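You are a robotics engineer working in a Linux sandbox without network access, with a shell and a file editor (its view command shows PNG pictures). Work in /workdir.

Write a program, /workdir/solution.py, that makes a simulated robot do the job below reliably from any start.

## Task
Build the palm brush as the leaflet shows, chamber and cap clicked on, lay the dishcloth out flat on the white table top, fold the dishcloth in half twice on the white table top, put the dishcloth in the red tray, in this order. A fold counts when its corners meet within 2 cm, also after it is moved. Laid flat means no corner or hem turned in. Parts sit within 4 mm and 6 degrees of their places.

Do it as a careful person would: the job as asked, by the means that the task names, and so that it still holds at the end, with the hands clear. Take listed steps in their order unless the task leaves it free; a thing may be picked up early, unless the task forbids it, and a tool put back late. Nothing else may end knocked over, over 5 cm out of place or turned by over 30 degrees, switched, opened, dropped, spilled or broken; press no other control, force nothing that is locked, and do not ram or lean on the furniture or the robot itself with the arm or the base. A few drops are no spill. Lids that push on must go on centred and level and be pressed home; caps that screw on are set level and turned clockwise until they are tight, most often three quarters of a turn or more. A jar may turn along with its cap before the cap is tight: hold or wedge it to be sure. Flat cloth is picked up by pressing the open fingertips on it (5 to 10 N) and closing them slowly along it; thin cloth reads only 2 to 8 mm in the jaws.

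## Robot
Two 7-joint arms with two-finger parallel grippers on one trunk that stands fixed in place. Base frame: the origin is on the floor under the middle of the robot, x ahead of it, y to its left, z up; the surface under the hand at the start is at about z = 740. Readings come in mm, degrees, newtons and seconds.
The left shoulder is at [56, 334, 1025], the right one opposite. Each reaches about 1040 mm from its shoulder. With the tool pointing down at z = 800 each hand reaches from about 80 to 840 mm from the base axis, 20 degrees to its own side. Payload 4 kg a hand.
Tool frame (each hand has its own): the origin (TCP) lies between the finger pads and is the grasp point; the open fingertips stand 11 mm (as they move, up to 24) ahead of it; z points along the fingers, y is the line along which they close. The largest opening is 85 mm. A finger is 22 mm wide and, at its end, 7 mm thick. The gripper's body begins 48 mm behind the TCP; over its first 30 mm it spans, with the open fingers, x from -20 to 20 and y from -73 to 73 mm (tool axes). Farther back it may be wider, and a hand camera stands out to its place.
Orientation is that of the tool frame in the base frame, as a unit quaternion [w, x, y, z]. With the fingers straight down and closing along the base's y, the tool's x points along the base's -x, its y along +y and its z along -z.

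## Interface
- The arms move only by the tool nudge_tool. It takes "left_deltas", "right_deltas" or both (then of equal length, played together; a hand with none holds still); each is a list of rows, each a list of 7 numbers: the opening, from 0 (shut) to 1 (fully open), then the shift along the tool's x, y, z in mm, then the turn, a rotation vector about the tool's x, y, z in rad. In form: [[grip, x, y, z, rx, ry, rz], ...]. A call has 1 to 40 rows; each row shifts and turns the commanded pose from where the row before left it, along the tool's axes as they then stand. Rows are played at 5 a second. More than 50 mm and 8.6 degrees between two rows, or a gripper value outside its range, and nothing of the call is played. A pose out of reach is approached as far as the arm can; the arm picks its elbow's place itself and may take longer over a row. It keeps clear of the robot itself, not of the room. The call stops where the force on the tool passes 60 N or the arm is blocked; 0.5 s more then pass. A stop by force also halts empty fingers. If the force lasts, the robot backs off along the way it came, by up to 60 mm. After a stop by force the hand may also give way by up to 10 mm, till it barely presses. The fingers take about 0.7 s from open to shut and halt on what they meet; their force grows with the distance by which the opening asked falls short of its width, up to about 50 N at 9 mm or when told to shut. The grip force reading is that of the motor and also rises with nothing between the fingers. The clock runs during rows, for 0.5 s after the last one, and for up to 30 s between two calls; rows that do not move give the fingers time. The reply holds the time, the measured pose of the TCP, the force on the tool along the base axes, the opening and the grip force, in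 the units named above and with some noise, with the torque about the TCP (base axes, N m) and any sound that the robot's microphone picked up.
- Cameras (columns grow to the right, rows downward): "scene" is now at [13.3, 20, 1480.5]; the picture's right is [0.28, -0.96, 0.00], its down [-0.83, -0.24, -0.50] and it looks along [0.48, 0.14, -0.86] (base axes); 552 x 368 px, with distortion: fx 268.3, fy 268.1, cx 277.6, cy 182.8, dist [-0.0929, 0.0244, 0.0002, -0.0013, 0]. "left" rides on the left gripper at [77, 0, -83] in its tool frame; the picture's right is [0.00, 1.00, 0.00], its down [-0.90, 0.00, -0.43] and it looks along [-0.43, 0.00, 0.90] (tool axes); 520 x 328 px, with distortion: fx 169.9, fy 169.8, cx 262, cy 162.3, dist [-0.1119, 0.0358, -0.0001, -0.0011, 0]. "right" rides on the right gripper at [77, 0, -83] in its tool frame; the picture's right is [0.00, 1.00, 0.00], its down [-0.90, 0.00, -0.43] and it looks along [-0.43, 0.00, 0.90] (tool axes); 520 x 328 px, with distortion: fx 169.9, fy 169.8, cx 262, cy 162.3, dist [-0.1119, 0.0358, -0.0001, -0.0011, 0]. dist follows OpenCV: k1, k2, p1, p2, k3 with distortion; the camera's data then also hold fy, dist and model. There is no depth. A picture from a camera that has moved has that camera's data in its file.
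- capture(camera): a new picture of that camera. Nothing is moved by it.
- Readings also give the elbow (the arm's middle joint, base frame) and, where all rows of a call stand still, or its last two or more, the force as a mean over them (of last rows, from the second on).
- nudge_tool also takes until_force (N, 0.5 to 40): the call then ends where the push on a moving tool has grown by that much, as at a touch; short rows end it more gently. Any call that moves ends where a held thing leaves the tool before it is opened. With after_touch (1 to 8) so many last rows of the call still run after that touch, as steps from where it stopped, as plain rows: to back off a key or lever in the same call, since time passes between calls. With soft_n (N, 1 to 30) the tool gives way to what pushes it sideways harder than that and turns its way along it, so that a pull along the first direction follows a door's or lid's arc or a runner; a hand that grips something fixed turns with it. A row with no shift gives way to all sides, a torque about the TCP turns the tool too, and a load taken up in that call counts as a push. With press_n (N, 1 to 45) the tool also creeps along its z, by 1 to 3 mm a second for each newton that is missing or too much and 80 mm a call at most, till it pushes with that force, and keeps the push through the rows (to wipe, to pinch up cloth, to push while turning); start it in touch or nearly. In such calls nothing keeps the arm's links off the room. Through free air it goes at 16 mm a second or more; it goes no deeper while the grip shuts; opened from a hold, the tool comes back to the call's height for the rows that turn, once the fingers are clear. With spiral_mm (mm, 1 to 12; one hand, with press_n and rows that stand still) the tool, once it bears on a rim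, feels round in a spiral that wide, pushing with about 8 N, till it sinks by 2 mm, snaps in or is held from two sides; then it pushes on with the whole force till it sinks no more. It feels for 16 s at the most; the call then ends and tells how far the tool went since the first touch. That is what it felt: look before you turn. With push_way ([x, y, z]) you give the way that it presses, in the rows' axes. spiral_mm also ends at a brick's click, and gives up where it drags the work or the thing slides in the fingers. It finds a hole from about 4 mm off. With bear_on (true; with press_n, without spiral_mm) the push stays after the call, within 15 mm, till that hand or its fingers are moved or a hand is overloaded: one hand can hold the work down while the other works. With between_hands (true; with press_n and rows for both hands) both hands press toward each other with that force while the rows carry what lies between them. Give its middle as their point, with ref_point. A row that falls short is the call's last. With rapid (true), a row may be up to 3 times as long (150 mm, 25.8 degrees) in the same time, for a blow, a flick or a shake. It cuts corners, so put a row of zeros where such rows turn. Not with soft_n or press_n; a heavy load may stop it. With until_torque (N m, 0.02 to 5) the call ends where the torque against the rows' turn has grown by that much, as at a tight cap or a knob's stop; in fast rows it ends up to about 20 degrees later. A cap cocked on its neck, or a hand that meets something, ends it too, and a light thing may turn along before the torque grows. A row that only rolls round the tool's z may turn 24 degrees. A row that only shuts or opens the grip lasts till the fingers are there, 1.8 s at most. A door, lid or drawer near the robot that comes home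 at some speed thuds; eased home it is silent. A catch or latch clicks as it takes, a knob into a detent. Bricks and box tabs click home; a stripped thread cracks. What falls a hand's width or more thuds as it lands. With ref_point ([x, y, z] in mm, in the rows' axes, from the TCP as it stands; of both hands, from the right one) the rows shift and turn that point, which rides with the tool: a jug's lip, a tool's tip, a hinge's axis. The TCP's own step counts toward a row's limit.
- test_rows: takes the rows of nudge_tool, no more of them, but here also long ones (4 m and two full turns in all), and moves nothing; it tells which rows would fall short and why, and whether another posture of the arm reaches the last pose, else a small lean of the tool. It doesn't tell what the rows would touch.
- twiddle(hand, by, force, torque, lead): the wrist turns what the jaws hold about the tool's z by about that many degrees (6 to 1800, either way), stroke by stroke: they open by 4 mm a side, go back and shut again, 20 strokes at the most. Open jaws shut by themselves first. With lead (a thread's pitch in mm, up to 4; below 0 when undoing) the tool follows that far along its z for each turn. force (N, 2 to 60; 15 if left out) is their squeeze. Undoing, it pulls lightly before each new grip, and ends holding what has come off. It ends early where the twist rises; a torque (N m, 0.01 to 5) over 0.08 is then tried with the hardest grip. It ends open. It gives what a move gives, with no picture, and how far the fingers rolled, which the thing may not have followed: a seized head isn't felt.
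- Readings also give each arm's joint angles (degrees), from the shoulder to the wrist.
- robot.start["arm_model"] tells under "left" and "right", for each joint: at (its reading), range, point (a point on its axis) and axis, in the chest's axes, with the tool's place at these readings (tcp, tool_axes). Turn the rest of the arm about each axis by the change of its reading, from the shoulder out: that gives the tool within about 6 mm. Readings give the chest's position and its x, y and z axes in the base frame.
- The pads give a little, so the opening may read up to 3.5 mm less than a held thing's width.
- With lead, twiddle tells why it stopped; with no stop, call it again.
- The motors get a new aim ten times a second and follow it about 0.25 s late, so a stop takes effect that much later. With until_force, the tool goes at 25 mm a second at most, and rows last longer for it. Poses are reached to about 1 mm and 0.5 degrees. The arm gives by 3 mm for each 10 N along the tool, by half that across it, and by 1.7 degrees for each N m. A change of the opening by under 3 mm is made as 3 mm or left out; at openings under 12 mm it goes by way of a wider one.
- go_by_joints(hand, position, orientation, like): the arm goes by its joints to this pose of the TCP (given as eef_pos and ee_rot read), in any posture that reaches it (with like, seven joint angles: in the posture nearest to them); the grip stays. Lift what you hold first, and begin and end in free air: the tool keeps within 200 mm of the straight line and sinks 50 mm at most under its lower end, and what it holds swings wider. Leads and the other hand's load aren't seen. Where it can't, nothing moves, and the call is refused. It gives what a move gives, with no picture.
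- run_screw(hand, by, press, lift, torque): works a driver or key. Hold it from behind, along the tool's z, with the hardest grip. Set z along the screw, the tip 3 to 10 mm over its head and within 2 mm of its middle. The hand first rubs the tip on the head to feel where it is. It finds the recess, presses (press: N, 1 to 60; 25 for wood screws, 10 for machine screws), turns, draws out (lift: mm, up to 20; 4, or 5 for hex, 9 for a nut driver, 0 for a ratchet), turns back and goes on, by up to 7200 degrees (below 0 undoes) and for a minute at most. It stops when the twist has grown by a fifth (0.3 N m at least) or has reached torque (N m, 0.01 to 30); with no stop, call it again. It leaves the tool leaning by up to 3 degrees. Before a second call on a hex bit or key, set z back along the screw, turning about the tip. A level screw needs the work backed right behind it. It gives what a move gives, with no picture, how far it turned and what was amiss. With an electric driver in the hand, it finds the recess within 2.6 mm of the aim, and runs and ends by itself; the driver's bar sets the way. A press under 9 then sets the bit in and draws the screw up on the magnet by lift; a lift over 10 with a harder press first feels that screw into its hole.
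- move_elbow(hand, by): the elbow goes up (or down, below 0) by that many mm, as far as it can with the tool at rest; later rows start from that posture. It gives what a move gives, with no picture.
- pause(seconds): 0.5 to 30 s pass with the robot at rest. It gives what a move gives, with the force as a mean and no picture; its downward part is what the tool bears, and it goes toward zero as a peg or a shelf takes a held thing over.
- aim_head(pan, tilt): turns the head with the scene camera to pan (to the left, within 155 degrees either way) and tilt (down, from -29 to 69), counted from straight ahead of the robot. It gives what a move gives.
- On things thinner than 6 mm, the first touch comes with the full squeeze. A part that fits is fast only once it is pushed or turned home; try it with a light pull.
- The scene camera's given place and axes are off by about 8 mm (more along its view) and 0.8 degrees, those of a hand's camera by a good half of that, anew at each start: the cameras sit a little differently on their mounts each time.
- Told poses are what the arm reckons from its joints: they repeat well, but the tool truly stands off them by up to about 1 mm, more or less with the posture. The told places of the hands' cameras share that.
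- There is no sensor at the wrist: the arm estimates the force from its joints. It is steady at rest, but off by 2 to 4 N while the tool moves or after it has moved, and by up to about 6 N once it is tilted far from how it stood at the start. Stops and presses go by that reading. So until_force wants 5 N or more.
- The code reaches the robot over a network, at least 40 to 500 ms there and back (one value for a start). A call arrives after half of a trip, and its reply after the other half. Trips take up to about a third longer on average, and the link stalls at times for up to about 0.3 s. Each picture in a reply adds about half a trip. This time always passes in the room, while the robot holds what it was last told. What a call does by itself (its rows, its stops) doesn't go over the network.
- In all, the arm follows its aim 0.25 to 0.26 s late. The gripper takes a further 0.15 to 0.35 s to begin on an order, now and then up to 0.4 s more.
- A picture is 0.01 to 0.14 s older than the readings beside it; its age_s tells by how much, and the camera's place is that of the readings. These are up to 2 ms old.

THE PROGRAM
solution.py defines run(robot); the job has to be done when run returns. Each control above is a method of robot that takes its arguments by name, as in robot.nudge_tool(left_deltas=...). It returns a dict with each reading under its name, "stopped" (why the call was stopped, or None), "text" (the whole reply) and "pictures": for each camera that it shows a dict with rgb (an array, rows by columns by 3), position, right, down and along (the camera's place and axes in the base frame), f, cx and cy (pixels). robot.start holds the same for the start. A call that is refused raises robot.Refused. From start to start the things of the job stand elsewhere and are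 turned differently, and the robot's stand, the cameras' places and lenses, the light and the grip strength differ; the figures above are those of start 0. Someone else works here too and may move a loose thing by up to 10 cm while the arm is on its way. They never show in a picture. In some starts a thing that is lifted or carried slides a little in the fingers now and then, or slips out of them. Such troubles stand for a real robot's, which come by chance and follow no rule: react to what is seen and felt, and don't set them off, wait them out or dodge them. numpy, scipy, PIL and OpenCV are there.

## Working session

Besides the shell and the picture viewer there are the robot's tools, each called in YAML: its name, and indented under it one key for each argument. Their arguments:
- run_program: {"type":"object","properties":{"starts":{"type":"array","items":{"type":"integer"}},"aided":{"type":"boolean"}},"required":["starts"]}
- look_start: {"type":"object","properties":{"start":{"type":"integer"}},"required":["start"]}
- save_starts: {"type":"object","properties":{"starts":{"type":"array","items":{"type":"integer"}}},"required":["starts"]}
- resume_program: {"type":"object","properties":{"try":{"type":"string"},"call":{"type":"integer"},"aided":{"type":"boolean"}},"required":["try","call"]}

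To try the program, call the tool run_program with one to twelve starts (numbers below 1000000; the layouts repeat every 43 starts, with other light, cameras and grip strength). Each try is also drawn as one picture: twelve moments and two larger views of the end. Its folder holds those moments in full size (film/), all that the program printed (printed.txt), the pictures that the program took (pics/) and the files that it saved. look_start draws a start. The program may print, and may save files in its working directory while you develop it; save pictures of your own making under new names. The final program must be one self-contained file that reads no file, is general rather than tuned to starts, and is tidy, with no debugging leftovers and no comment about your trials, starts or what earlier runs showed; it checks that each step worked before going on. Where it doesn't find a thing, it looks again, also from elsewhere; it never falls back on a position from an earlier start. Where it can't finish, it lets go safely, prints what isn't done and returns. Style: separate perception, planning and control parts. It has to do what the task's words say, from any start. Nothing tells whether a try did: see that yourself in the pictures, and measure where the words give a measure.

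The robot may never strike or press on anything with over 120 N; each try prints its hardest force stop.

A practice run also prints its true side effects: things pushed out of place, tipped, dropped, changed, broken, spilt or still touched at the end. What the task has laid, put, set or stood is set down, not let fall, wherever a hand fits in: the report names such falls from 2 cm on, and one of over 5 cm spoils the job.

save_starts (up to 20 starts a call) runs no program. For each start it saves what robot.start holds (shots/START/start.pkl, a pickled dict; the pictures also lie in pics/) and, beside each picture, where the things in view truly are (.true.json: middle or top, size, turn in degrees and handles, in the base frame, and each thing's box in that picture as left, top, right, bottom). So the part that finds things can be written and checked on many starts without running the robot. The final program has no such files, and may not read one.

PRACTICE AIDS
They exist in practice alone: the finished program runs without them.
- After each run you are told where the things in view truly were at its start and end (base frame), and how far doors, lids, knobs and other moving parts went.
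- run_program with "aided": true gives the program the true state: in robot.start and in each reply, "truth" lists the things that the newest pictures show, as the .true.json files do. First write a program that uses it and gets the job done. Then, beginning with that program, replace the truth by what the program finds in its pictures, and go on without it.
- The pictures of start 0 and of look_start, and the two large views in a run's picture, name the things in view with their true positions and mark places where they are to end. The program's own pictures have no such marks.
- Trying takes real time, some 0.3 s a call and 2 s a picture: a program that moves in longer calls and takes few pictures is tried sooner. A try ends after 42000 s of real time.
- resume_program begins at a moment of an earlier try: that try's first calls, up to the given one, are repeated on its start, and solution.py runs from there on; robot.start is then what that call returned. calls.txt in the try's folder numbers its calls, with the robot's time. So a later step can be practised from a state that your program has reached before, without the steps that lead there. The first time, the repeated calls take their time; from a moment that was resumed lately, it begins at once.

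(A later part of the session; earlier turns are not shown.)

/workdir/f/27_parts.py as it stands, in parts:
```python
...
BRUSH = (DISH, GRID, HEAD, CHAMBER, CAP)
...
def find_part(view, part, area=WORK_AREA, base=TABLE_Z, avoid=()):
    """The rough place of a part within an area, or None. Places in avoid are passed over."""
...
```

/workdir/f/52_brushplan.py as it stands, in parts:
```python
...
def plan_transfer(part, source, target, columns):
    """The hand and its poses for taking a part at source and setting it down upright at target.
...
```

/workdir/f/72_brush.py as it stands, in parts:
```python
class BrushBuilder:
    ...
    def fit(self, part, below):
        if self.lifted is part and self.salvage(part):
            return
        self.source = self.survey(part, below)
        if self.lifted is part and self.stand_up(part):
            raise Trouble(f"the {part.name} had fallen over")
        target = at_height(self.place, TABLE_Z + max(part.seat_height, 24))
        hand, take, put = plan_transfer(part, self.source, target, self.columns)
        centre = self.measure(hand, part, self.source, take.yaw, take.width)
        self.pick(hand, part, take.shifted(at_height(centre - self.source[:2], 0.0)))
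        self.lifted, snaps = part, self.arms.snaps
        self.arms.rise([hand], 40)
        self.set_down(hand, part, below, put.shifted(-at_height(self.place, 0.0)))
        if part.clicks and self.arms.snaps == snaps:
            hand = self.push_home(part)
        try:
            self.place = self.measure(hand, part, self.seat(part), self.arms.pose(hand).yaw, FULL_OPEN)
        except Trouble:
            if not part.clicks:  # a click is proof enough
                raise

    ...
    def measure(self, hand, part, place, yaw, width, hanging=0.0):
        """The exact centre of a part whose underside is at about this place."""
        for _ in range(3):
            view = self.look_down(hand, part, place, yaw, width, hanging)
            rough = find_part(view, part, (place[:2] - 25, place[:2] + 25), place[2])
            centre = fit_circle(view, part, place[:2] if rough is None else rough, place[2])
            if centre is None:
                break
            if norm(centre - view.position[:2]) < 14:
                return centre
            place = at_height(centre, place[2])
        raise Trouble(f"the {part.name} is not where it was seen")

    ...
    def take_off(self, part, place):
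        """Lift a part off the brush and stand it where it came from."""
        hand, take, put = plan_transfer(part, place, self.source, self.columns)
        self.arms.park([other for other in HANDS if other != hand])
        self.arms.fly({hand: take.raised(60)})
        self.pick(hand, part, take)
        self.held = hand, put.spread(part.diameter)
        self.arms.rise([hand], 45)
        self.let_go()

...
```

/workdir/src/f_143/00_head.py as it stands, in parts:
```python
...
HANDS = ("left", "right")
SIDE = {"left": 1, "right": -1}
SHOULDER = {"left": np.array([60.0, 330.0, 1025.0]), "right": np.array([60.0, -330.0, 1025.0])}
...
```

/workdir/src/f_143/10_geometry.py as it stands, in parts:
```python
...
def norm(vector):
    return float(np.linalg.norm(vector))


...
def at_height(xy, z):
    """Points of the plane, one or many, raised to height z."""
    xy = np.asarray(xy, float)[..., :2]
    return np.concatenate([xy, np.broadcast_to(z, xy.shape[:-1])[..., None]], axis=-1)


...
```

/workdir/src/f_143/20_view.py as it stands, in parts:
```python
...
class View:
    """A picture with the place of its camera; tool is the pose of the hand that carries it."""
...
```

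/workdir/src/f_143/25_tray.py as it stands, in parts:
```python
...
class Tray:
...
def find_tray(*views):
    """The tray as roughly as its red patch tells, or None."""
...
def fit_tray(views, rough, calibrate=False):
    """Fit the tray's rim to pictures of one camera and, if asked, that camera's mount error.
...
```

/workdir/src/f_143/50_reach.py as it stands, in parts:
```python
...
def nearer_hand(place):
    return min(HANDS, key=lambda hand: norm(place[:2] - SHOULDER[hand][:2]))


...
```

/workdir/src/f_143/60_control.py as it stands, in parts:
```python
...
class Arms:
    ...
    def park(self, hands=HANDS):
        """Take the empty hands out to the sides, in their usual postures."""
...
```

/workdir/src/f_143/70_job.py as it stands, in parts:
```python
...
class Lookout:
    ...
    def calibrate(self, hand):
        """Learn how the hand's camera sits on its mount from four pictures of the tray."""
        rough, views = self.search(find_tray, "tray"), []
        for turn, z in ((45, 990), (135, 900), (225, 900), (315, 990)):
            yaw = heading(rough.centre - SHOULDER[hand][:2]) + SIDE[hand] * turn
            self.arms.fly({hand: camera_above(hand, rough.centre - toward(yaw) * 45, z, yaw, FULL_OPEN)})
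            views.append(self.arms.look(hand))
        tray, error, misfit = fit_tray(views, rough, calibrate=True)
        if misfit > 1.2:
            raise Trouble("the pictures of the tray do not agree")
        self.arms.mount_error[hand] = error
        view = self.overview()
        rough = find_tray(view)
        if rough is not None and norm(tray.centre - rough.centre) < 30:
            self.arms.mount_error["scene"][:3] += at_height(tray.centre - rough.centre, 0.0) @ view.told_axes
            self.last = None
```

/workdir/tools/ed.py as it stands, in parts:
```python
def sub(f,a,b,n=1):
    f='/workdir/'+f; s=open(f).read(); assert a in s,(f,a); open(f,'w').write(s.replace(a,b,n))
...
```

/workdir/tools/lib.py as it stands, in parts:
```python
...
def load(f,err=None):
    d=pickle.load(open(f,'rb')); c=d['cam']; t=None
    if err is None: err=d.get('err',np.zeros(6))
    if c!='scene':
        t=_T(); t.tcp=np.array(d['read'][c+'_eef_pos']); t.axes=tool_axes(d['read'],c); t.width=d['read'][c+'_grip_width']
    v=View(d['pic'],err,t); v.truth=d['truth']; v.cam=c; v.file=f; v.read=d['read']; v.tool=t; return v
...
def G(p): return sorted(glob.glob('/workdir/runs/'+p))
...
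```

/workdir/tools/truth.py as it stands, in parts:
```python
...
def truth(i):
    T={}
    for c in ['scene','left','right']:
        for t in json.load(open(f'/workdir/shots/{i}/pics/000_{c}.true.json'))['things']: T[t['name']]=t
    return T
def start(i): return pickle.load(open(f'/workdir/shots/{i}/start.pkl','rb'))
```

```bash
cd /workdir && head -30 runs/150_start167/log.txt; ls runs/150_start167 | head -40; cat d/common.py; cat > /tmp/c.py <<'E'
import sys; sys.path.insert(0,'/workdir/tools')
from lib import *
d='/workdir/runs/150_start167/'
for sc,rng in ((1,range(2,6)),(6,range(7,11))):
    s=load(glob.glob(d+'v%03d_*'%sc)[0]); rough=find_tray(s); print(rough, {k:(v.get('centre'),v.get('turn')) for k,v in s.truth.items() if 'tray' in k})
    vs=[load(d+'v%03d_left.pkl'%i,np.zeros(6)) for i in rng]
    for v in vs: print(v.position, {k:(x.get('centre'),x.get('turn')) for k,x in v.truth.items() if 'tray' in k})
    print(fit_tray(vs,rough,True))
E
python /tmp/c.py
```

```text
21 c11 v5 calibrate the left camera: the pictures of the tray do not agree
48 c23 v10   by joints m l [-78,27,-60,86,24,80,47]>[-53,18,-18,87,6,76,64]
73 c36 v17 fit the drain grid: the drain grid is not where it was seen
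80 c40 v19 fit the drain grid: the drain grid is not where it was seen
89 c44 v21 fit the drain grid: the drain grid is not where it was seen
97 c48 v23 fit the drain grid: the drain grid is not where it was seen
105 c52 v25 fit the drain grid: the drain grid is not where it was seen
113 c56 v27 fit the drain grid: the drain grid is not where it was seen
120 c60 v29 fit the drain grid: the drain grid is not where it was seen
128 c64 v31 fit the drain grid: the drain grid is not where it was seen
128 c64 v31 Giving up: could not fit the drain grid. Not done: build the palm brush, lay the dishcloth flat, fold it twice, put it in the tray.
calls.txt
film
film.png
log.txt
pics
printed.txt
solution.py
v001_scene.pkl
v002_left.pkl
v003_left.pkl
v004_left.pkl
v005_left.pkl
v006_scene.pkl
v007_left.pkl
v008_left.pkl
v009_left.pkl
v010_left.pkl
v011_scene.pkl
v012_right.pkl
v013_right.pkl
v014_right.pkl
v015_right.pkl
v016_scene.pkl
v017_left.pkl
v018_scene.pkl
v019_left.pkl
v020_scene.pkl
v021_left.pkl
v022_scene.pkl
v023_left.pkl
v024_scene.pkl
v025_left.pkl
v026_scene.pkl
v027_left.pkl
v028_scene.pkl
v029_left.pkl
v030_scene.pkl
v031_left.pkl
import pickle, os, re
np.set_printoptions(precision=1,suppress=True,linewidth=200)
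def startno(): return int(re.findall(r'start(\d+)',os.getcwd())[-1])
def runno(): return int(re.findall(r'(\d+)_start\d+',os.getcwd())[-1])
TRUTH={}; DEV={}
def note_truth(r):
    t=r.get('truth')
    if t is None: return
    if isinstance(t,dict) and 'things' in t: t=t['things']
    for x in t: TRUTH[x['name']]=x
class Spy:
    """dev wrapper: records truth and pictures"""
    def __init__(s,robot):
        s.r=robot; s.start=robot.start; s.Refused=robot.Refused; s.last=dict(robot.start); s.n=0; s.calls=0; note_truth(robot.start); DEV['spy']=s
    def __getattr__(s,k):
        f=getattr(s.r,k)
        def g(**kw):
            r=f(**kw); note_truth(r); s.calls+=1
            if k=='capture':
                c=kw['camera']; s.n+=1
                pic=dict(r['pictures'][c]); pic['rgb']=np.asarray(pic['rgb'],np.uint8)
                pickle.dump({'cam':c,'pic':pic,'truth':dict(TRUTH),'err':DEV['arms'].mount_error[c].copy(),'read':{a:b for a,b in s.last.items() if a not in('pictures','truth','arm_model')}},open(f'v{s.n:03d}_{c}.pkl','wb'))
            elif k!='test_rows':
                j=lambda:[round(x) for x in s.last[kw['hand']+'_joint angles']]
                if k in('go_by_joints','move_elbow'): a=j()
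                s.last.update(r)
                if k in('go_by_joints','move_elbow'): log(f"  by joints {k[0]} {kw['hand'][0]} {a}>{j()}".replace(', ',','))
                x=[x[:150] for x in r['text'].split('\n') if 'reach' in x or 'meet' in x or ('stopped' in x) or 'heard' in x]
                if x and k!='move_elbow': log('  ! '+str(x))
            return r
        return g
def log(text):
    s=DEV['spy']; line=f"{s.last['time']:.0f} c{s.calls} v{s.n} {text}"
    with open('log.txt','a') as f: f.write(line+'\n')
def report(text): log(text)
_init=Arms.__init__
def _i(s,r): DEV['arms']=s; _init(s,r)
Arms.__init__=_i
Tray(centre=array([406.5,  67.5]), yaw=90.0) {'set tray': (None, None), 'red tray': ([385.0, 43.0, 754.0], None)}
[ 361.7   62.5 1084.9] {'set tray': (None, None), 'red tray': ([385.0, 43.0, 754.0], None)}
[412.6  24.6 994.7] {'set tray': (None, None), 'red tray': ([385.0, 43.0, 754.0], None)}
[451.1  74.2 992.9] {'set tray': (None, None), 'red tray': ([385.0, 43.0, 754.0], None)}
[ 400.6  112.4 1083.9] {'set tray': (None, None), 'red tray': ([385.0, 43.0, 754.0], None)}
(Tray(centre=array([386.18,  46.  ]), yaw=np.float64(89.53959567704568)), array([ 2.07,  3.15, 10.37, -0.03, -0.08, -0.  ]), inf)
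Tray(centre=array([406.5,  67.5]), yaw=0.0) {'set tray': (None, None), 'red tray': ([385.0, 43.0, 754.0], None)}
[ 361.1   60.6 1083.3] {'set tray': (None, None), 'red tray': ([385.0, 43.0, 754.0], None)}
[413.   24.2 994.6] {'set tray': (None, None), 'red tray': ([385.0, 43.0, 754.0], None)}
[451.2  75.  994.6] {'set tray': (None, None), 'red tray': ([385.0, 43.0, 754.0], None)}
[ 400.8  112.4 1084.3] {'set tray': (None, None), 'red tray': ([385.0, 43.0, 754.0], None)}
(Tray(centre=array([384.29,  44.63]), yaw=np.float64(89.41080401201873)), array([ 2.18,  1.29, 18.56, -0.05, -0.08,  0.04]), 0.47461327658201313)
```

```bash
cd /workdir && cat > /tmp/c.py <<'E'
import sys; sys.path.insert(0,'/workdir/tools')
from lib import *
d='/workdir/runs/150_start167/'
for sc,rng,h in ((1,range(2,6),'left'),(6,range(7,11),'left'),(11,range(12,16),'right')):
    s=load(glob.glob(d+'v%03d_*'%sc)[0]); 
    if sc==1: print(s.truth['red tray'], s.truth.get('drain grid'))
    for rough in (Tray(np.array([385.,43]),90),find_tray(s)):
        vs=[load(d+'v%03d_%s.pkl'%(i,h),np.zeros(6)) for i in rng]
        print(h,fit_tray(vs,rough,True))
    vs=[load(d+'v%03d_%s.pkl'%(i,h),np.zeros(6)) for i in rng]
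    print('  from hand views',find_tray(*vs), find_tray(vs[0]),find_tray(vs[3]))
# distribution
seen=set()
for f in G('1[3-5]*_start*/v016_scene.pkl'):
    n=f.split('start')[1].split('/')[0]
    if n in seen: continue
    seen.add(n)
    dd=f[:f.rindex('/')]
    out=[n]
    for c in ('left','right','scene'):
        fs=sorted(glob.glob(dd+'/v0[23]*_%s.pkl'%c))
        if fs: out.append(pickle.load(open(fs[0],'rb'))['err'][:3].round(0))
    print(*out)
E
python /tmp/c.py
```

```text
{'name': 'red tray', 'centre': [385.0, 43.0, 754.0], 'size': [210.0, 200.0, 28.0], 'yaw': -91.0, 'tilt': 0, 'foot_top_z': [740.0, 768.0]} {'name': 'drain grid', 'centre': [691.0, 199.0, 748.0], 'size': [55.0, 55.0, 16.0], 'yaw': -116.0, 'tilt': 0, 'foot_top_z': [740.0, 756.0]}
left (Tray(centre=array([384.22,  44.5 ]), yaw=np.float64(89.3902081414792)), array([ 2.21,  1.34, 18.32, -0.04, -0.08,  0.04]), 0.5378814281810805)
left (Tray(centre=array([386.18,  46.  ]), yaw=np.float64(89.53959567704568)), array([ 2.07,  3.15, 10.37, -0.03, -0.08, -0.  ]), inf)
  from hand views Tray(centre=array([384.,  42.]), yaw=0.0) Tray(centre=array([376.5,  40.5]), yaw=0.0) Tray(centre=array([379.5,  49.5]), yaw=0.0)
left (Tray(centre=array([384.29,  44.63]), yaw=np.float64(89.41075152359652)), array([ 2.19,  1.32, 18.56, -0.04, -0.08,  0.04]), 0.4788682769002041)
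left (Tray(centre=array([384.29,  44.63]), yaw=np.float64(89.41080401201873)), array([ 2.18,  1.29, 18.56, -0.05, -0.08,  0.04]), 0.47461327658201313)
  from hand views Tray(centre=array([384.,  42.]), yaw=0.0) Tray(centre=array([376.5,  40.5]), yaw=0.0) Tray(centre=array([379.5,  49.5]), yaw=0.0)
right (Tray(centre=array([384.55,  43.76]), yaw=np.float64(89.84598311802087)), array([-2.17, -1.29,  5.09, -0.24,  0.53,  0.21]), 0.6013145477386458)
right (Tray(centre=array([384.56,  43.76]), yaw=np.float64(89.84575496713587)), array([-2.14, -1.3 ,  5.11, -0.24,  0.53,  0.21]), 0.6047919651583119)
  from hand views Tray(centre=array([382.5,  42. ]), yaw=0.0) Tray(centre=array([382.5,  40.5]), yaw=0.0) Tray(centre=array([385.5,  42. ]), yaw=0.0)
107 [ 3. -0. -1.] [-1. -4. -4.] [10.  4. -2.]
27 [ 0. -4. -6.] [-4.  2. -1.]
167 [ 2.  1. 19.] [0. 0. 0.]
```

save_starts:
  starts: [200,201,202,203,204,205,206,207,208,209,210,211,212,213,214,215,216,217,218,219]

```text
shots/200: start.pkl, pics/000_scene.true.json, pics/000_right.true.json, pics/000_left.true.json
shots/201: start.pkl, pics/000_scene.true.json, pics/000_right.true.json, pics/000_left.true.json
shots/202: start.pkl, pics/000_scene.true.json, pics/000_right.true.json, pics/000_left.true.json
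shots/203: start.pkl, pics/000_scene.true.json, pics/000_right.true.json, pics/000_left.true.json
shots/204: start.pkl, pics/000_scene.true.json, pics/000_right.true.json, pics/000_left.true.json
shots/205: start.pkl, pics/000_scene.true.json, pics/000_right.true.json, pics/000_left.true.json
shots/206: start.pkl, pics/000_scene.true.json, pics/000_right.true.json, pics/000_left.true.json
shots/207: start.pkl, pics/000_scene.true.json, pics/000_right.true.json, pics/000_left.true.json
shots/208: start.pkl, pics/000_scene.true.json, pics/000_right.true.json, pics/000_left.true.json
shots/209: start.pkl, pics/000_scene.true.json, pics/000_right.true.json, pics/000_left.true.json
shots/210: start.pkl, pics/000_scene.true.json, pics/000_right.true.json, pics/000_left.true.json
shots/211: start.pkl, pics/000_scene.true.json, pics/000_right.true.json, pics/000_left.true.json
shots/212: start.pkl, pics/000_scene.true.json, pics/000_right.true.json, pics/000_left.true.json
shots/213: start.pkl, pics/000_scene.true.json, pics/000_right.true.json, pics/000_left.true.json
shots/214: start.pkl, pics/000_scene.true.json, pics/000_right.true.json, pics/000_left.true.json
shots/215: start.pkl, pics/000_scene.true.json, pics/000_right.true.json, pics/000_left.true.json
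shots/216: start.pkl, pics/000_scene.true.json, pics/000_right.true.json, pics/000_left.true.json
shots/217: start.pkl, pics/000_scene.true.json, pics/000_right.true.json, pics/000_left.true.json
shots/218: start.pkl, pics/000_scene.true.json, pics/000_right.true.json, pics/000_left.true.json
shots/219: start.pkl, pics/000_scene.true.json, pics/000_right.true.json, pics/000_left.true.json
```

save_starts:
  starts: [220,221,222,223,224,225,226,227,228,229,230,231,232,233,234,235,236,237,238,239]

```text
shots/220: start.pkl, pics/000_scene.true.json, pics/000_right.true.json, pics/000_left.true.json
shots/221: start.pkl, pics/000_scene.true.json, pics/000_right.true.json, pics/000_left.true.json
shots/222: start.pkl, pics/000_scene.true.json, pics/000_right.true.json, pics/000_left.true.json
shots/223: start.pkl, pics/000_scene.true.json, pics/000_right.true.json, pics/000_left.true.json
shots/224: start.pkl, pics/000_scene.true.json, pics/000_right.true.json, pics/000_left.true.json
shots/225: start.pkl, pics/000_scene.true.json, pics/000_right.true.json, pics/000_left.true.json
shots/226: start.pkl, pics/000_scene.true.json, pics/000_right.true.json, pics/000_left.true.json
shots/227: start.pkl, pics/000_scene.true.json, pics/000_right.true.json, pics/000_left.true.json
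shots/228: start.pkl, pics/000_scene.true.json, pics/000_right.true.json, pics/000_left.true.json
shots/229: start.pkl, pics/000_scene.true.json, pics/000_right.true.json, pics/000_left.true.json
shots/230: start.pkl, pics/000_scene.true.json, pics/000_right.true.json, pics/000_left.true.json
shots/231: start.pkl, pics/000_scene.true.json, pics/000_right.true.json, pics/000_left.true.json
shots/232: start.pkl, pics/000_scene.true.json, pics/000_right.true.json, pics/000_left.true.json
shots/233: start.pkl, pics/000_scene.true.json, pics/000_right.true.json, pics/000_left.true.json
shots/234: start.pkl, pics/000_scene.true.json, pics/000_right.true.json, pics/000_left.true.json
shots/235: start.pkl, pics/000_scene.true.json, pics/000_right.true.json, pics/000_left.true.json
shots/236: start.pkl, pics/000_scene.true.json, pics/000_right.true.json, pics/000_left.true.json
shots/237: start.pkl, pics/000_scene.true.json, pics/000_right.true.json, pics/000_left.true.json
shots/238: start.pkl, pics/000_scene.true.json, pics/000_right.true.json, pics/000_left.true.json
shots/239: start.pkl, pics/000_scene.true.json, pics/000_right.true.json, pics/000_left.true.json
```

```bash
cd /workdir && cat f/27_parts.py f/52_brushplan.py; ls shots | wc -l; ls shots/1 shots/1/pics
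```

```text
@dataclass(frozen=True)
class Part:
    """A round part of the brush. Heights count from the table."""

    name: str
    diameter: float
    height: float
    edge_diameter: float  # of the circle that shows best from above
    edge_height: float
    grip_height: float = 0.0  # of the fingertips when they take it
    seat_height: float = 0.0  # of its underside in the finished brush
    clicks: bool = False
    plain_ring: tuple = ()  # radii between which its top is plain, unlike its underside

    def likeness(self, top):
        """How much each cell of a top view has this part's colour, from 0 to 1."""
        red, blue, light = top.red, top.blue, top.light
        if self is GRID:
            return (ramp(light, -0.33, -0.6) * ramp(np.abs(red + 0.04), 0.2, 0.1)
                    * ramp(blue, -0.02, 0.03) * ramp(blue, 0.25, 0.15))
        if self is HEAD:
            return ramp(red - blue, 0.25, 0.42) * ramp(red - blue, 1.05, 0.85) * ramp(blue, -0.08, -0.18)
        if self is CHAMBER:
            return ramp(red, -0.2, -0.45) * ramp(blue, 0.3, 0.18)
        return ramp(red - blue, 0.6, 0.95) * ramp(blue, -0.2, -0.35)

    def outline_image(self, view):
        """An image that falls from inside to outside across the part's edge."""
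        red, blue, light = np.moveaxis(view.tints, -1, 0)
        if self is DISH:
            return light
        if self is GRID:
            return np.minimum(blue - red, 0.13)
        return -red if self is CHAMBER else red - blue


DISH = Part("drip dish", 76, 33, 76, 32)
GRID = Part("drain grid", 55, 16, 54, 16, 9, 8)
HEAD = Part("bristle head", 54, 36, 54, 28, 18, 24, plain_ring=(17, 20))
CHAMBER = Part("soap chamber", 48, 38, 48, 36, 22, 53, clicks=True)
CAP = Part("push cap", 34, 20, 32, 17, 10, 85, clicks=True, plain_ring=(8, 11.5))
BRUSH = (DISH, GRID, HEAD, CHAMBER, CAP)
BRUSH_TOP_Z = TABLE_Z + CAP.seat_height + CAP.height


def part_scores(top, part):
    """How well the part fits at each cell of a top view; about 1 where it stands."""
    radius = part.diameter / 2
    plain = ramp(np.hypot(top.red, top.blue), 0.2, 0.1)
    if part is DISH:
        light = np.clip(top.light, -0.6, 0.3)
        rim = top.ring_mean(light * plain - 0.6 * (1 - plain), radius - 7, radius - 2)
        within = top.ring_mean(light, radius - 22, radius - 12)
        around = top.ring_mean(light, radius + 3, radius + 10)
        return (rim - np.maximum(within, around)) / 0.25 * top.ring_mean(plain, 0, radius) ** 2
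    like = part.likeness(top)
    bare = top.ring_mean(plain * ramp(top.light, -0.6, -0.35), radius + 12, radius + 26)
    fill = top.ring_mean(like, 12 if part is CHAMBER else 0, radius - 4)
    return (fill - top.ring_mean(like, radius + 8, radius + 20)) * ramp(bare, 0.0, 0.5)


def find_part(view, part, area=WORK_AREA, base=TABLE_Z, avoid=()):
    """The rough place of a part within an area, or None. Places in avoid are passed over."""
    low, high = np.array(area[0], float), np.array(area[1], float)
    height = part.height if part is DISH else 0.6 * part.height
    top = TopView(view, base + height, low - 60, high + 60, 2.5)
    scores = part_scores(top, part) * ((top.places >= low) & (top.places <= high)).all(axis=-1)
    for place in avoid:
        scores[np.linalg.norm(top.places - place, axis=-1) < 35] = 0
    nearer_first = scores - 0.003 * np.maximum(top.places[..., 0] - LEAFLET_FOOT, 0) * (high[0] - low[0] > 200)
    best = np.unravel_index(np.where(scores > 0.45, nearer_first, -1).argmax(), scores.shape)
    return top.places[best] if scores[best] > 0.45 else None


def fit_circle(view, part, rough, base=TABLE_Z):
    """The centre of a part seen from straight above, or None if its edge does not fit."""
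    image, z = part.outline_image(view), base + part.edge_height
    outward = np.array([toward(angle) for angle in range(0, 360, 5)])
    centre, radius = np.asarray(rough, float), part.edge_diameter / 2 + 1
    for reach in (6.0, 4.0, 3.0):
        pixels, contrast = find_edges(view, image, at_height(centre + outward * radius, z),
                                      at_height(outward, 0.0), reach)
        good = contrast > 0.25 * np.percentile(contrast, 70)
        if good.sum() < 40:
            return None
        points = view.on_plane(pixels[good], z)
        fit = least_squares(lambda c: np.linalg.norm(points - c[:2], axis=1) - c[2], [*centre, radius],
                            loss="cauchy", f_scale=0.5)
        centre, radius = fit.x[:2], fit.x[2]
    if abs(radius - part.edge_diameter / 2) > 3.5 or np.percentile(np.abs(fit.fun), 70) > 1.0:
        return None
    return centre


@dataclass(frozen=True)
class Fallen:
    """A part that lies on its side (tilt 90), with its axis at this heading, or upside down (tilt 180)."""

    middle: np.ndarray
    tilt: float
    axis: float = None


def find_fallen(view, part, rough, inverted):
    """How a part lies that is seen on the table from straight above; None unless it has fallen over.

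    If its two ends look alike, inverted tells whether to take it as upside down.
    """
    top = TopView(view, TABLE_Z + part.diameter / 2, rough - 55, rough + 55, 1.0)
    patches = top.patches(top.shape(cv2.MORPH_CLOSE, (part.likeness(top) > 0.3) & top.seen, 9))
    if not patches or patches[0].sum() < 0.6 * part.diameter * part.height:
        return None
    ways = np.array([toward(angle) for angle in range(180)])
    extents = top.outline(patches[0]) @ ways.T
    widths, middle = np.ptp(extents, axis=0), (extents.min(axis=0) + extents.max(axis=0)) @ ways / len(ways)
    if widths.min() < 0.82 * widths.max() and all(fit_circle(view, part, at) is None for at in (rough, middle)):
        return Fallen(at_height(middle, TABLE_Z + part.diameter / 2), 90, widths.argmin())
    if part.plain_ring:
        inner, outer = top.read(top.light, middle + np.multiply.outer(part.plain_ring, np.vstack([ways, -ways])))
        inverted = np.percentile(np.abs(inner - outer), 60) > 0.12
    return Fallen(at_height(middle, TABLE_Z + part.height / 2), 180) if inverted else None


def columns_of(place, radius, top):
    """Columns (x, y, top) that fill a circle."""
    rings = [place + toward(angle) * r for r in (radius, radius / 2) for angle in range(0, 360, 15)]
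    return at_height([place, *rings], top)


def away_from(columns, place, distance):
    return columns[np.linalg.norm(columns[:, :2] - place[:2], axis=1) >= distance]


def find_clutter(view):
    """Columns (x, y, top) for all the coloured things that the head's camera sees on the table."""
    top = TopView(view, TABLE_Z + 20, (200, -700), (860, 640), 7.0)
    coloured = top.shape(cv2.MORPH_CLOSE, (np.hypot(top.red, top.blue) > 0.25) & top.seen, 25)
    cloth = (top.blue - top.red > 0.3) & (top.blue > 0.15)
    return at_height(top.places, np.where(cloth, TABLE_Z + 60, TRAY_RIM_Z))[coloured]
PITCHES = (0, 6, -6, 12, -12, 18, -18, 24, -24, 32, -32)


def plan_grip(hand, tip, pitch, width, obstacles, yaws=None):
    """The clearest pose at this pitch about the closing line, with its merit; None if out of reach."""
    best = None
    for yaw in yaws or usable_yaws(hand, tip):
        pose = Pose.at_tip(tip, yaw, toward(yaw) * pitch, width)
        if all(within_reach(hand, pose.raised(rise)) for rise in (0, 40)):
            merit = min(obstacles.clearance(pose), 16) - 0.004 * abs(wrist_turn(hand, tip, yaw) - 150)
            if best is None or merit > best[1]:
                best = pose, merit
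    return best


def plan_transfer(part, source, target, columns):
    """The hand and its poses for taking a part at source and setting it down upright at target.

    Both are places of the part's underside.
    """
    width = min(part.diameter + 22, FULL_OPEN)
    around = [Obstacles(away_from(columns, place, 45 if place[2] > TABLE_Z else 0), place[:2])
              for place in (source, target)]
    plans = []
    for hand in HANDS:
        for pitch in PITCHES:
            lift = [0, 0, part.grip_height + 11 * math.sin(math.radians(abs(pitch))) * (part is not GRID)]
            grips = [plan_grip(hand, place + lift, pitch, width, near) for place, near in zip((source, target), around)]
            if None not in grips:
                far = max(norm(place[:2] - SHOULDER[hand][:2]) for place in (source, target))
                merit = min(grips[0][1], grips[1][1]) - 0.3 * abs(pitch) - 0.004 * far
                plans.append((merit, hand, grips[0][0], grips[1][0]))
    if not plans:
        raise Trouble(f"neither hand reaches both the {part.name} and its place")
    return max(plans, key=lambda plan: plan[0])[1:]


def plan_push(place, width, columns):
    """The hand and its pose for pushing straight down on the top of the brush."""
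    hand = nearer_hand(place)
    obstacles = Obstacles(away_from(columns, place, 45), place[:2])
    for pitch in (0, 4, -4, 8, -8, 12, -12, 18, -18, 24, -24):
        grip = plan_grip(hand, place, pitch, width, obstacles)
        if grip:
            return hand, grip[0].shifted(tip_edge(grip[0].lean))
    raise Trouble("the brush is out of reach")


def plan_righting(part, fallen, columns):
    """The hands that stand a fallen part up, giver first, with their poses on the table and where they meet.

    The taker comes along the part's axis, with its fingers across the giver's.
    """
    giver, taker = sorted(HANDS, key=lambda hand: hand != nearer_hand(fallen.middle))
    width, obstacles = part.diameter + 16, Obstacles(columns, fallen.middle[:2])
    tip = at_height(fallen.middle, TABLE_Z + (3 if fallen.tilt == 180 else part.diameter / 2 - 10))
    yaws = [unwound(giver, tip, fallen.axis + half) for half in (0, 180) if fallen.tilt == 90]
    yaws = [yaw for yaw in yaws if 5 < wrist_turn(giver, tip, yaw) < 335]
    grips = [plan_grip(giver, tip + [0, 0, 0.2 * abs(pitch)], pitch, width, obstacles, yaws) for pitch in PITCHES]
    if not any(grips):
        raise Trouble(f"the {part.name} is out of reach")
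    take = max(filter(None, grips), key=lambda grip: grip[1] - 0.3 * norm(grip[0].lean))[0]

    places = grid_of((400, -60), (561, 161), 20.0).reshape(-1, 2)
    free = places[cKDTree(columns[:, :2]).query(places)[0].argmax()]
    put = plan_grip(taker, at_height(free, TABLE_Z + 8), 0, width, Obstacles(columns, free))[0]

    meeting, side, held = np.array([450.0, 0.0, 970.0]), SIDE[giver], take.spread(part.diameter)
    giving = Pose(meeting, side * 270, np.array([0, side * (fallen.tilt / 2 - take.lean @ toward(take.yaw))]))
    giving = giving.shifted(giving.axes @ held.axes.T @ (held.tcp - fallen.middle)).opened(part.diameter - 9)
    taking = Pose.at_tip(meeting, -side * 180, [0, -side * fallen.tilt / 2], part.diameter)
    taking = taking.shifted(taking.axes[:, 2] * (part.height / 2 - 8)).opened(width)
    return {giver: take, taker: put}, {giver: giving, taker: taking}
90
shots/1:
pics
start.pkl

shots/1/pics:
000_left.json
000_left.png
000_left.true.json
000_right.json
000_right.png
000_right.true.json
000_scene.json
000_scene.png
000_scene.true.json
```

```bash
cd /workdir && cat > /tmp/c.py <<'E'
import sys,json; sys.path.insert(0,'/workdir/tools')
from lib import *
rows=[]
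for d in sorted(glob.glob('shots/*'),key=lambda s:int(s.split('/')[1])):
    s=pickle.load(open(d+'/start.pkl','rb')); t=json.load(open(d+'/pics/000_scene.true.json'))
    if isinstance(t,dict): t=t['things']
    t={x['name']:x for x in t}
    v=View(s['pictures']['scene'],np.zeros(6))
    r=find_tray(v)
    if r is None or 'red tray' not in t: print(d,'no tray'); continue
    e=np.array(t['red tray']['centre'][:2])-r.centre
    err=np.zeros(6); err[:3]=at_height(e,0.)@v.told_axes
    v=View(s['pictures']['scene'],err); res=[]
    for p in BRUSH:
        if p.name in t:
            c=np.array(t[p.name]['centre'][:2]); f=find_part(v,p,(c-50,c+50))
            res.append(-1 if f is None else round(np.abs(f-c).max()))
    rows.append((round(norm(e)),max(res),d,res))
for r in sorted(rows)[-12:]: print(r)
print()
for r in sorted(rows,key=lambda r:r[1])[-12:]: print(r)
print(len(rows))
E
python /tmp/c.py
```

```text
shots/20 no tray
shots/32 no tray
shots/39 no tray
shots/211 no tray
shots/214 no tray
shots/227 no tray
shots/228 no tray
shots/235 no tray
(17, 5, 'shots/30', [2, 2, 2, 5, 2])
(17, 5, 'shots/40', [5, 2, 5, 2, 5])
(18, 2, 'shots/207', [2, 2, 0, 2, 2])
(18, 5, 'shots/22', [2, 2, 0, 5, 5])
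(18, 10, 'shots/210', [5, 10, 8, 5, 8])
(19, 5, 'shots/232', [2, 2, 5, 2, 2])
(20, 5, 'shots/35', [2, 5, 0, 5, 5])
(20, 8, 'shots/237', [2, 5, 5, 8, 5])
(22, 12, 'shots/201', [2, 2, 0, 12, 2])
(23, 2, 'shots/219', [2, 2, 2, 2, 2])
(24, 18, 'shots/204', [8, 5, 5, 18, 8])
(25, 12, 'shots/223', [5, 12, 10, 2, 8])

(20, 8, 'shots/237', [2, 5, 5, 8, 5])
(12, 10, 'shots/15', [2, 8, 10, 5, 5])
(5, 10, 'shots/205', [5, 5, 10, 5, 5])
(11, 10, 'shots/209', [2, 10, 8, 5, 5])
(18, 10, 'shots/210', [5, 10, 8, 5, 8])
(16, 10, 'shots/221', [5, 10, 10, 8, 8])
(5, 12, 'shots/27', [0, 0, 2, 12, 0])
(22, 12, 'shots/201', [2, 2, 0, 12, 2])
(25, 12, 'shots/223', [5, 12, 10, 2, 8])
(15, 15, 'shots/44', [2, 2, 2, 15, 2])
(9, 15, 'shots/216', [2, 2, 2, 15, 5])
(24, 18, 'shots/204', [8, 5, 5, 18, 8])
82
```

```bash
cd /workdir && python - <<'E'
import sys; sys.path.insert(0,'tools')
from ed import *
sub('f/70_job.py','''fit_tray(views, rough, calibrate=True)''','''fit_tray(views, find_tray(*views) or rough, calibrate=True)''')
sub('f/70_job.py','''        rough = find_tray(view)
        if rough is not None and norm(tray.centre - rough.centre) < 30:
            self.arms.mount_error["scene"][:3] += at_height(tray.centre - rough.centre, 0.0) @ view.told_axes
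''','''        again = find_tray(view)
        if again is not None and norm(again.centre - rough.centre) < 8:
            self.arms.mount_error["scene"][:3] += at_height(tray.centre - again.centre, 0.0) @ view.told_axes
''')
sub('f/70_job.py','''"""Learn how the hand's camera sits on its mount from four pictures of the tray."""''','''"""Learn how the hand's camera sits on its mount from four pictures of the tray, and set the head's by it."""''')
sub('f/72_brush.py','''            if centre is None:
                break
            if norm(centre - view.position[:2]) < 14:
                return centre
            place = at_height(centre, place[2])
''','''            if centre is not None and norm(centre - view.position[:2]) < 14:
                return centre
            if centre is None and (rough is None or norm(rough - place[:2]) < 14):
                break
            place = at_height(rough if centre is None else centre, place[2])
''')
sub('f/72_brush.py','''        hand, take, put = plan_transfer(part, self.source, target, self.columns)
''','''        hand, take, put = plan_transfer(part, self.source, target, self.columns)
        self.arms.park([OTHER[hand]])
''')
sub('f/72_brush.py','''self.arms.park([other for other in HANDS if other != hand])''','''self.arms.park([OTHER[hand]])''')
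sub('f/00_head.py','''SIDE = {''','''OTHER = {"left": "right", "right": "left"}
SIDE = {''')
sub('f/52_brushplan.py','''    giver, taker = sorted(HANDS, key=lambda hand: hand != nearer_hand(fallen.middle))
''','''    giver = nearer_hand(fallen.middle)
    taker = OTHER[giver]
''')
E
grep -n "calibrate=" f/*.py; cat f/56_edgeplan.py; grep -n -A22 "fold_again" runs/150_start134/log.txt | cut -c1-220 | tail -50; cat d/stat.py
```

```text
f/25_tray.py:39:def fit_tray(views, rough, calibrate=False):
f/70_job.py:75:        tray, error, misfit = fit_tray(views, find_tray(*views) or rough, calibrate=True)
OVERHANG = 20.0  # how far an end of the folded cloth is slid out over the table's front edge
EDGE_GAP = 15.0  # from that edge to the middle of a finger that passes it
SIDE_BITE = 19.0  # how far the fingers reach in from the cloth's sides
SLACK = 12.0  # left in the end between the hands, since a taut one creases
LANDED = 54.0  # from the tray's middle to the fingers when they have laid the cloth in it
DRAWN = np.array([-6.0, 5.0])  # from the far corners to where the near ones come to lie on them

# The second fold, as (share of the way, height, roll, lean).
FLIP = ((0.02, 22, 10, 52), (0.22, 78, 60, 54), (0.47, 125, 90, 57),
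        (0.74, 86, 135, 54), (0.96, 32, 175, 50), (1, 16, 180, 50))
# Ways of letting go, as (mm ahead, mm back to the sides, height, roll, lean).
ON_TABLE = ((0, 0, 16, 180, 50), (0, 38, 16, 180, 50), (0, 42, 70, 180, 45))
IN_TRAY = ((0, 0, 28, 160, 45), (26, 4, 33, 160, 45), (30, 16, 85, 160, 45))


@dataclass(frozen=True)
class SideHold:
    """How the hands, leaning in from the sides, have all layers of one end by their faces.

    The middle and the span are those of the lower fingertips; line is the heading from the right hand to the left.
    """

    middle: np.ndarray
    line: float
    span: float

    @staticmethod
    def between(left, right):
        """The hold at these points of the cloth's sides."""
        return SideHold((left + right) / 2, heading(left - right), norm(left - right) - 2 * SIDE_BITE)

    @property
    def forward(self):
        return toward(self.line - 90)

    def shifted(self, shift):
        return replace(self, middle=self.middle + shift)

    def ahead(self, by):
        return self.shifted(self.forward * by)

    def over(self, tray):
        """The same hold in the tray, square to it, with a little more room on the side of the cloth's corners."""
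        line = 90 + wrap(tray.yaw - 90, 90)
        return replace(self, middle=tray.centre - toward(line) * 7, line=line)

    def blend(self, other, share):
        return SideHold(*(a + (b - a) * share for a, b in zip(vars(self).values(), vars(other).values())))

    def poses(self, height, roll, lean, width=0.0, back=0.0):
        """Both hands, rolled from 0 (the end points to the robot) through 90 (up) to 180 (away)."""
        poses = {}
        for hand in HANDS:
            out = toward(self.line) * SIDE[hand]
            tip = at_height(self.middle + out * (self.span / 2 + back), TABLE_Z + height)
            pose = Pose.at_tip(tip, self.line - 90 + SIDE[hand] * (180 + roll), out * lean, width)
            upward = pose.axes[:, 1] * np.sign(round(pose.axes[2, 1], 3))
            poses[hand] = reaching(hand, pose.shifted(upward * width / 2), toward(0))
        return poses

    def entering(self):
        """Down beside the overhang and in under it."""
        return [self.poses(height, 0, 45, 56, back) for height, back in ((50, 34), (-18, 34), (-18, 0))]

    def closing(self):
        """The lower fingers rise to the table's level while the upper ones come down."""
        shares = (*np.linspace(1, 0, 8)[1:], 0, 0)
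        return [self.poses(2 - 20 * share, 0, 52 - 7 * share, 56 * share) for share in shares]

    def flipping(self, target):
        """In an arc to the target, turning the end over."""
        slack = replace(self, span=target.span)
        return [slack.blend(target, share).poses(*stop) for share, *stop in FLIP]

    def lifting(self, length):
        """Up until the cloth of this length hangs free."""
        return [self.ahead(ahead).poses(*stop) for ahead, *stop in (
            (3, 22, 10, 52), (25, 70, 50, 54), (70, 135, 90, 57), (80, length + 60, 90, 57))]

    def before_edge(self, front):
        """The hold behind this one from which the cloth hangs down in front of the table."""
        start = replace(self, line=float(np.clip(self.line, 80, 100)))
        x = front - 26 - CLOTH_SIDE / 4 * abs(start.forward[1])
        return start.ahead((x - self.middle[0]) / start.forward[0])

    def carrying(self, target, length):
        """With the cloth of this length hanging, to above the target."""
        return [self.blend(target, share).poses(length + 50, 90, 50) for share in np.linspace(0, 1, 9)[1:]]

    def landing(self, target):
        """Down in front of the table, then over its edge and the tray's rim to the tray's middle, the target.

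        The cloth trails all the way; layers that touch down tip first would fold under.
        """
        return [self.poses(70, 100, 48), self.blend(target, 0.3).poses(64, 125, 45), target.poses(56, 145, 45),
                target.ahead(38).poses(43, 155, 45), target.ahead(LANDED).poses(*IN_TRAY[0][2:])]

    def leaving(self, way):
        """The upper fingers rise; then the lower ones are drawn out from under the cloth."""
        return [self.ahead(ahead).poses(*stop, 24, back) for ahead, back, *stop in way]


@dataclass(frozen=True)
class Folded:
    """The folded cloth, its open hems on the right, with its far and near corners (left, right)."""

    far: np.ndarray
    near: np.ndarray
    front: float  # the table's edge

    @staticmethod
    def seen(frame, lengths, front):
        """From the frame of what lies on the table and the whole lengths of its sides."""
        far = frame.corners[[1, 0]]
        ways = frame.corners[[2, 3]] - far
        return Folded(far, far + ways * (lengths / np.linalg.norm(ways, axis=1))[:, None], front)

    @property
    def lengths(self):
        return np.linalg.norm(self.far - self.near, axis=1)

    @property
    def ways(self):
        return (self.far - self.near) / self.lengths[:, None]

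    @property
    def overhangs(self):
        return (self.front - self.near[:, 0]) / self.ways[:, 0]

    def points(self, from_near):
        """The points of the two sides that lie this far from the near corners."""
        return self.near + self.ways * np.reshape(from_near, (-1, 1))

    def hold(self):
        return SideHold.between(*self.points(self.overhangs - EDGE_GAP))

    def fold_target(self):
        """The hold that lays the near corners on the far ones."""
        left, right = self.points(self.lengths - self.overhangs + EDGE_GAP) + DRAWN
        return SideHold.between(right + unit(left - right) * (self.hold().span + 2 * SIDE_BITE - SLACK), right)

    def hanging_length(self):
        return float(np.mean(self.lengths - self.overhangs + EDGE_GAP))

    def slide(self, lane):
        """Where to press and where to slide to (left hand, right hand) next; None once it lies ready.

        It goes sideways into the lane first, then out over the edge; the hands are on the side that leads.
        """
        middle, across = (self.far + self.near).mean(axis=0) / 2, unit(self.near[0] - self.near[1])
        aside, askew = abs(middle[1] - lane), abs(heading(self.ways.sum(axis=0)))
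        if aside > (16 if self.lengths.max() > 200 else 35) or askew > (7 if self.overhangs.max() < 0 else 14):
            side = int(middle[1] > lane)
            inward = 1 if side else -1
            reach = (self.lengths[side] - 30, max(self.overhangs[side], 0) + 30)
            starts = np.array([self.points(length)[side] + across * inward * 28 for length in reach])
            y = lane - inward * (norm(self.near[0] - self.near[1]) / 2 - 28)
            return starts, np.array([[starts[1, 0] + reach[0] - reach[1], y], [starts[1, 0], y]])
        if np.abs(self.overhangs - OVERHANG).max() > 6:
            reach = np.maximum(self.overhangs, OVERHANG) + 16
            starts = self.points(reach) + np.outer([-20, 20], across)
            return starts, np.column_stack([self.front + reach - OVERHANG, starts[:, 1]])
        return None


def plan_turning(frame, goal, turn):
    """The stops that turn the folded cloth, set it square and take its middle to the goal, pressing on a diagonal."""
    left, right = frame.corners[[2, 0]]
    start, line, radius = (left + right) / 2, heading(left - right), norm(left - right) / 2 - 42
    turn -= np.mean([wrap(heading(frame.middles[side] - frame.middles[side + 2]), 90) for side in (0, 1)])
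    stops = []
    for share in np.linspace(0, 1, 15):
        middle, out, stop = start + (goal - start) * share, toward(line + turn * share), {}
        for hand, side in SIDE.items():
            tip = at_height(middle + out * side * radius, TABLE_Z + 12)
            stop[hand] = reaching(hand, Pose.at_tip(tip, heading(out) - 90 + side * 180, out * side * 12))
        stops.append(stop)
    return stops
38:556 c259 v58 SEEN 0.51 top 13 gaps [3,-1,3] [0,-3,3] | a0.49 [143,305,144,300] [4,2,10,1] fold_again
39-556 c259 v58   slide [[1, -75], [0, -54]] over [-60. -81.]
40:573 c266 v60 SEEN 0.5 top 13 gaps [3,-1,3] [0,-4,2] | a0.50 [142,309,144,298] [2,0,11,0] fold_again
41-573 c266 v60   slide [[-91, 0], [-96, 0]] over [-70. -77.]
42:590 c273 v62 SEEN 0.51 top 13 gaps [1,-2,9] [0,4,-2] | a0.46 [143,286,144,278] [3,1,0,0] fold_again
43-592 c274 v62   by joints m l [54,41,-10,76,7,64,26]>[54,41,-10,76,7,63,26]
44-594 c275 v62   by joints m r [-52,16,-38,124,14,44,94]>[-36,13,-18,124,6,43,103]
45-607 c283 v65   faces w2.3 f32 w2.3 f38 like 0.90 over [21. 19.] pulled [0. 0.]
46-611 c285 v66   shift seen [3 1] true [0. 0.]
47-639 c294 v66   by joints g l [1,74,-94,82,-112,-51,-36]>[-42,17,-3,87,1,76,69]
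48-646 c296 v66   by joints m l [42,51,-28,60,22,73,24]>[53,48,-1,61,0,71,37]
49-646 c298 v68 SEEN 0.26 top 24 SPREAD 21 c3(0,0,z3) c2(0,-3,z5) c0(5,-7,z21) c1(-4,-8,z22) | a0.25 [156,147,147,148] [9,11,2,4] turn
50-667 c305 v70 SEEN 0.27 top 22 SPREAD 16 c3(0,0,z2) c2(-4,0,z4) c0(-9,-2,z7) c1(-9,10,z11) | a0.25 [147,152,138,165] [12,4,1,12] turn
51-687 c312 v72 SEEN 0.26 top 19 SPREAD 16 c3(0,0,z3) c2(-1,4,z5) c0(-2,10,z7) c1(9,10,z12) | a0.25 [146,143,155,150] [2,3,6,17] put_in_tray
52-687 c312 v72   slide [[-120, 0], [-110, 0]] over [-102.  -88.]
53-703 c319 v74 SEEN 0.26 top 19 SPREAD 19 c3(0,0,z1) c0(-4,9,z2) c2(-1,4,z3) c1(13,12,z8) | a0.21 [146,124,157,128] [2,4,1,3] put_in_tray
54-706 c320 v74   by joints m l [58,36,-14,86,9,59,16]>[58,36,-14,86,9,59,16]
55-718 c328 v77   faces w2.7 f38 w1.1 f26 like 0.75 over [18. 20.] pulled [0. 0.]
56-722 c329 v77   ! ['stopped in row 10 (right hand): the held thing left the tool; the commanded pose is now the measured one']
57-725 c330 v77 go on with the dishcloth: a hand holds too little of the cloth
58-737 c334 v77   by joints m l [7,63,-82,119,-53,-30,-72]>[21,38,-45,120,29,-17,-170]
59-759 c338 v77   ! ['left hand out of reach, approached as far as the arm can: row 9 (row 9: joint 4 at its end (1 is at the shoulder); short by 1.0 mm and 0.0 degrees)']
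60-764 c342 v79 SEEN 0.19 top 40 SPREAD 31 c0(0,0,z1) c3(-7,-5,z3) c2(-8,-5,z5) c1(-26,3,z17) | a0.17 [147,131,105,89] [8,1,7,1] spread
61-764 c342 v79    draw c1 d123 [ 69 124] c2 d10 [ 25 -26] True
62-780 c349 v81 SEEN 0.2 top 41 SPREAD 32 c0(0,0,z1) c3(-11,-12,z1) c2(-11,-12,z3) c1(-30,-4,z12) | a0.18 [120,148,135,84] [1,2,10,1] spread
63-780 c349 v81    draw c1 d131 [ 63 137] c0 d9 [25 -9] True
64-796 c356 v83 SEEN 0.23 top 33 SPREAD 36 c0(0,0,z1) c3(-15,-16,z2) c2(-15,-15,z3) c1(-35,-6,z9) | a0.22 [146,150,129,116] [8,2,3,1] spread
def offs():
    c=cc(); o=np.argsort(c[:,2]); t=DEV['F'].bench.tray; T=np.eye(2)
    d=(c[o]-c[o[0]])[:,:2]@T.T
    sp=np.linalg.norm(c[:,None]-c,axis=-1).max()
    return f"SPREAD {sp:.0f} "+' '.join(f"c{k}({e[0]:.0f},{e[1]:.0f},z{z-740:.0f})" for k,e,z in zip(o,d[:,:2],c[o,2]))
_gaps=gaps
def gaps():
    g=_gaps()
    return offs() if g.startswith('SPREAD') else g
_lk=Cloth.likeness
def _like(a,b): r=_lk(a,b); DEV['like']=r; return r
Cloth.likeness=_like
def widths():
    A=DEV['arms']; return ' '.join(f"w{A.width(h)} f{A.squeeze(h):.0f}" for h in HANDS)+f" like {DEV.pop('like',0):.2f}"
_ch=ClothHands.carry
def _carry(s,*a): log('  held '+widths()); _ch(s,*a)
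ClothHands.carry=_carry
_tf=ClothHands.take_by_faces
def _take(s,hold):
    c0=DEV['c0']=cc(); far=int(np.argmax(c0[:,0]))
    try: _tf(s,hold)
    finally:
        s.arms.look('right'); log(f"  faces {widths()} over {DEV['over']} pulled {(cc()[far]-c0[far])[:2].round()}")
ClothHands.take_by_faces=_take
_sl=Folded.slide
def _slide(s,lane):
    r=_sl(s,lane); DEV['over']=s.overhangs.round()
    if r: log(f"  slide {(r[1]-r[0]).round().astype(int).tolist()} over {DEV['over']}")
    return r
Folded.slide=_slide
_pu=Arms.push_until_snap
def _push(s,h):
    n=s.calls; k=s.snaps; _pu(s,h); log(f"  push calls {s.calls-n} snap {s.snaps-k}")
Arms.push_until_snap=_push
_mt=ClothFolder.measure_table
def _m(s):
    t=_mt(s); tb=TRUTH['white table top']['top']; log(f"  table err {t.front-tb[0]+400:.1f} {t.right-tb[1]+695:.1f}"); return t
ClothFolder.measure_table=_m
_ut=ClothFolder.update_tray
def _u(s):
    f=find_tray
    def g(*v):
        t=f(*v); T=TRUTH['red tray']
        log(f"  tray n{len(v)} "+(f"err {(t.centre-T['centre'][:2]).round()} {wrap(t.yaw-T['yaw'],90):.0f}" if t else 'none')); return t
    globals()['find_tray']=g
    try: return _ut(s)
    finally: globals()['find_tray']=f
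ClothFolder.update_tray=_u

_ps=plan_squaring
def plan_squaring(f,b):
    k=f.corners; c=cc(); log(f"  diag seen {norm(k[0]-k[2])-norm(k[1]-k[3]):.0f} true {norm(c[0]-c[2])-norm(c[1]-c[3]):.0f}"); return _ps(f,b)

_sa=Cloth.shift_at
def _shift(s,p,v):
    r=_sa(s,p,v); far=int(np.argmax(cc()[:,0])); log(f"  shift seen {r} true {(cc()[far]-DEV['c0'][far])[:2].round()}"); return r
Cloth.shift_at=_shift
```

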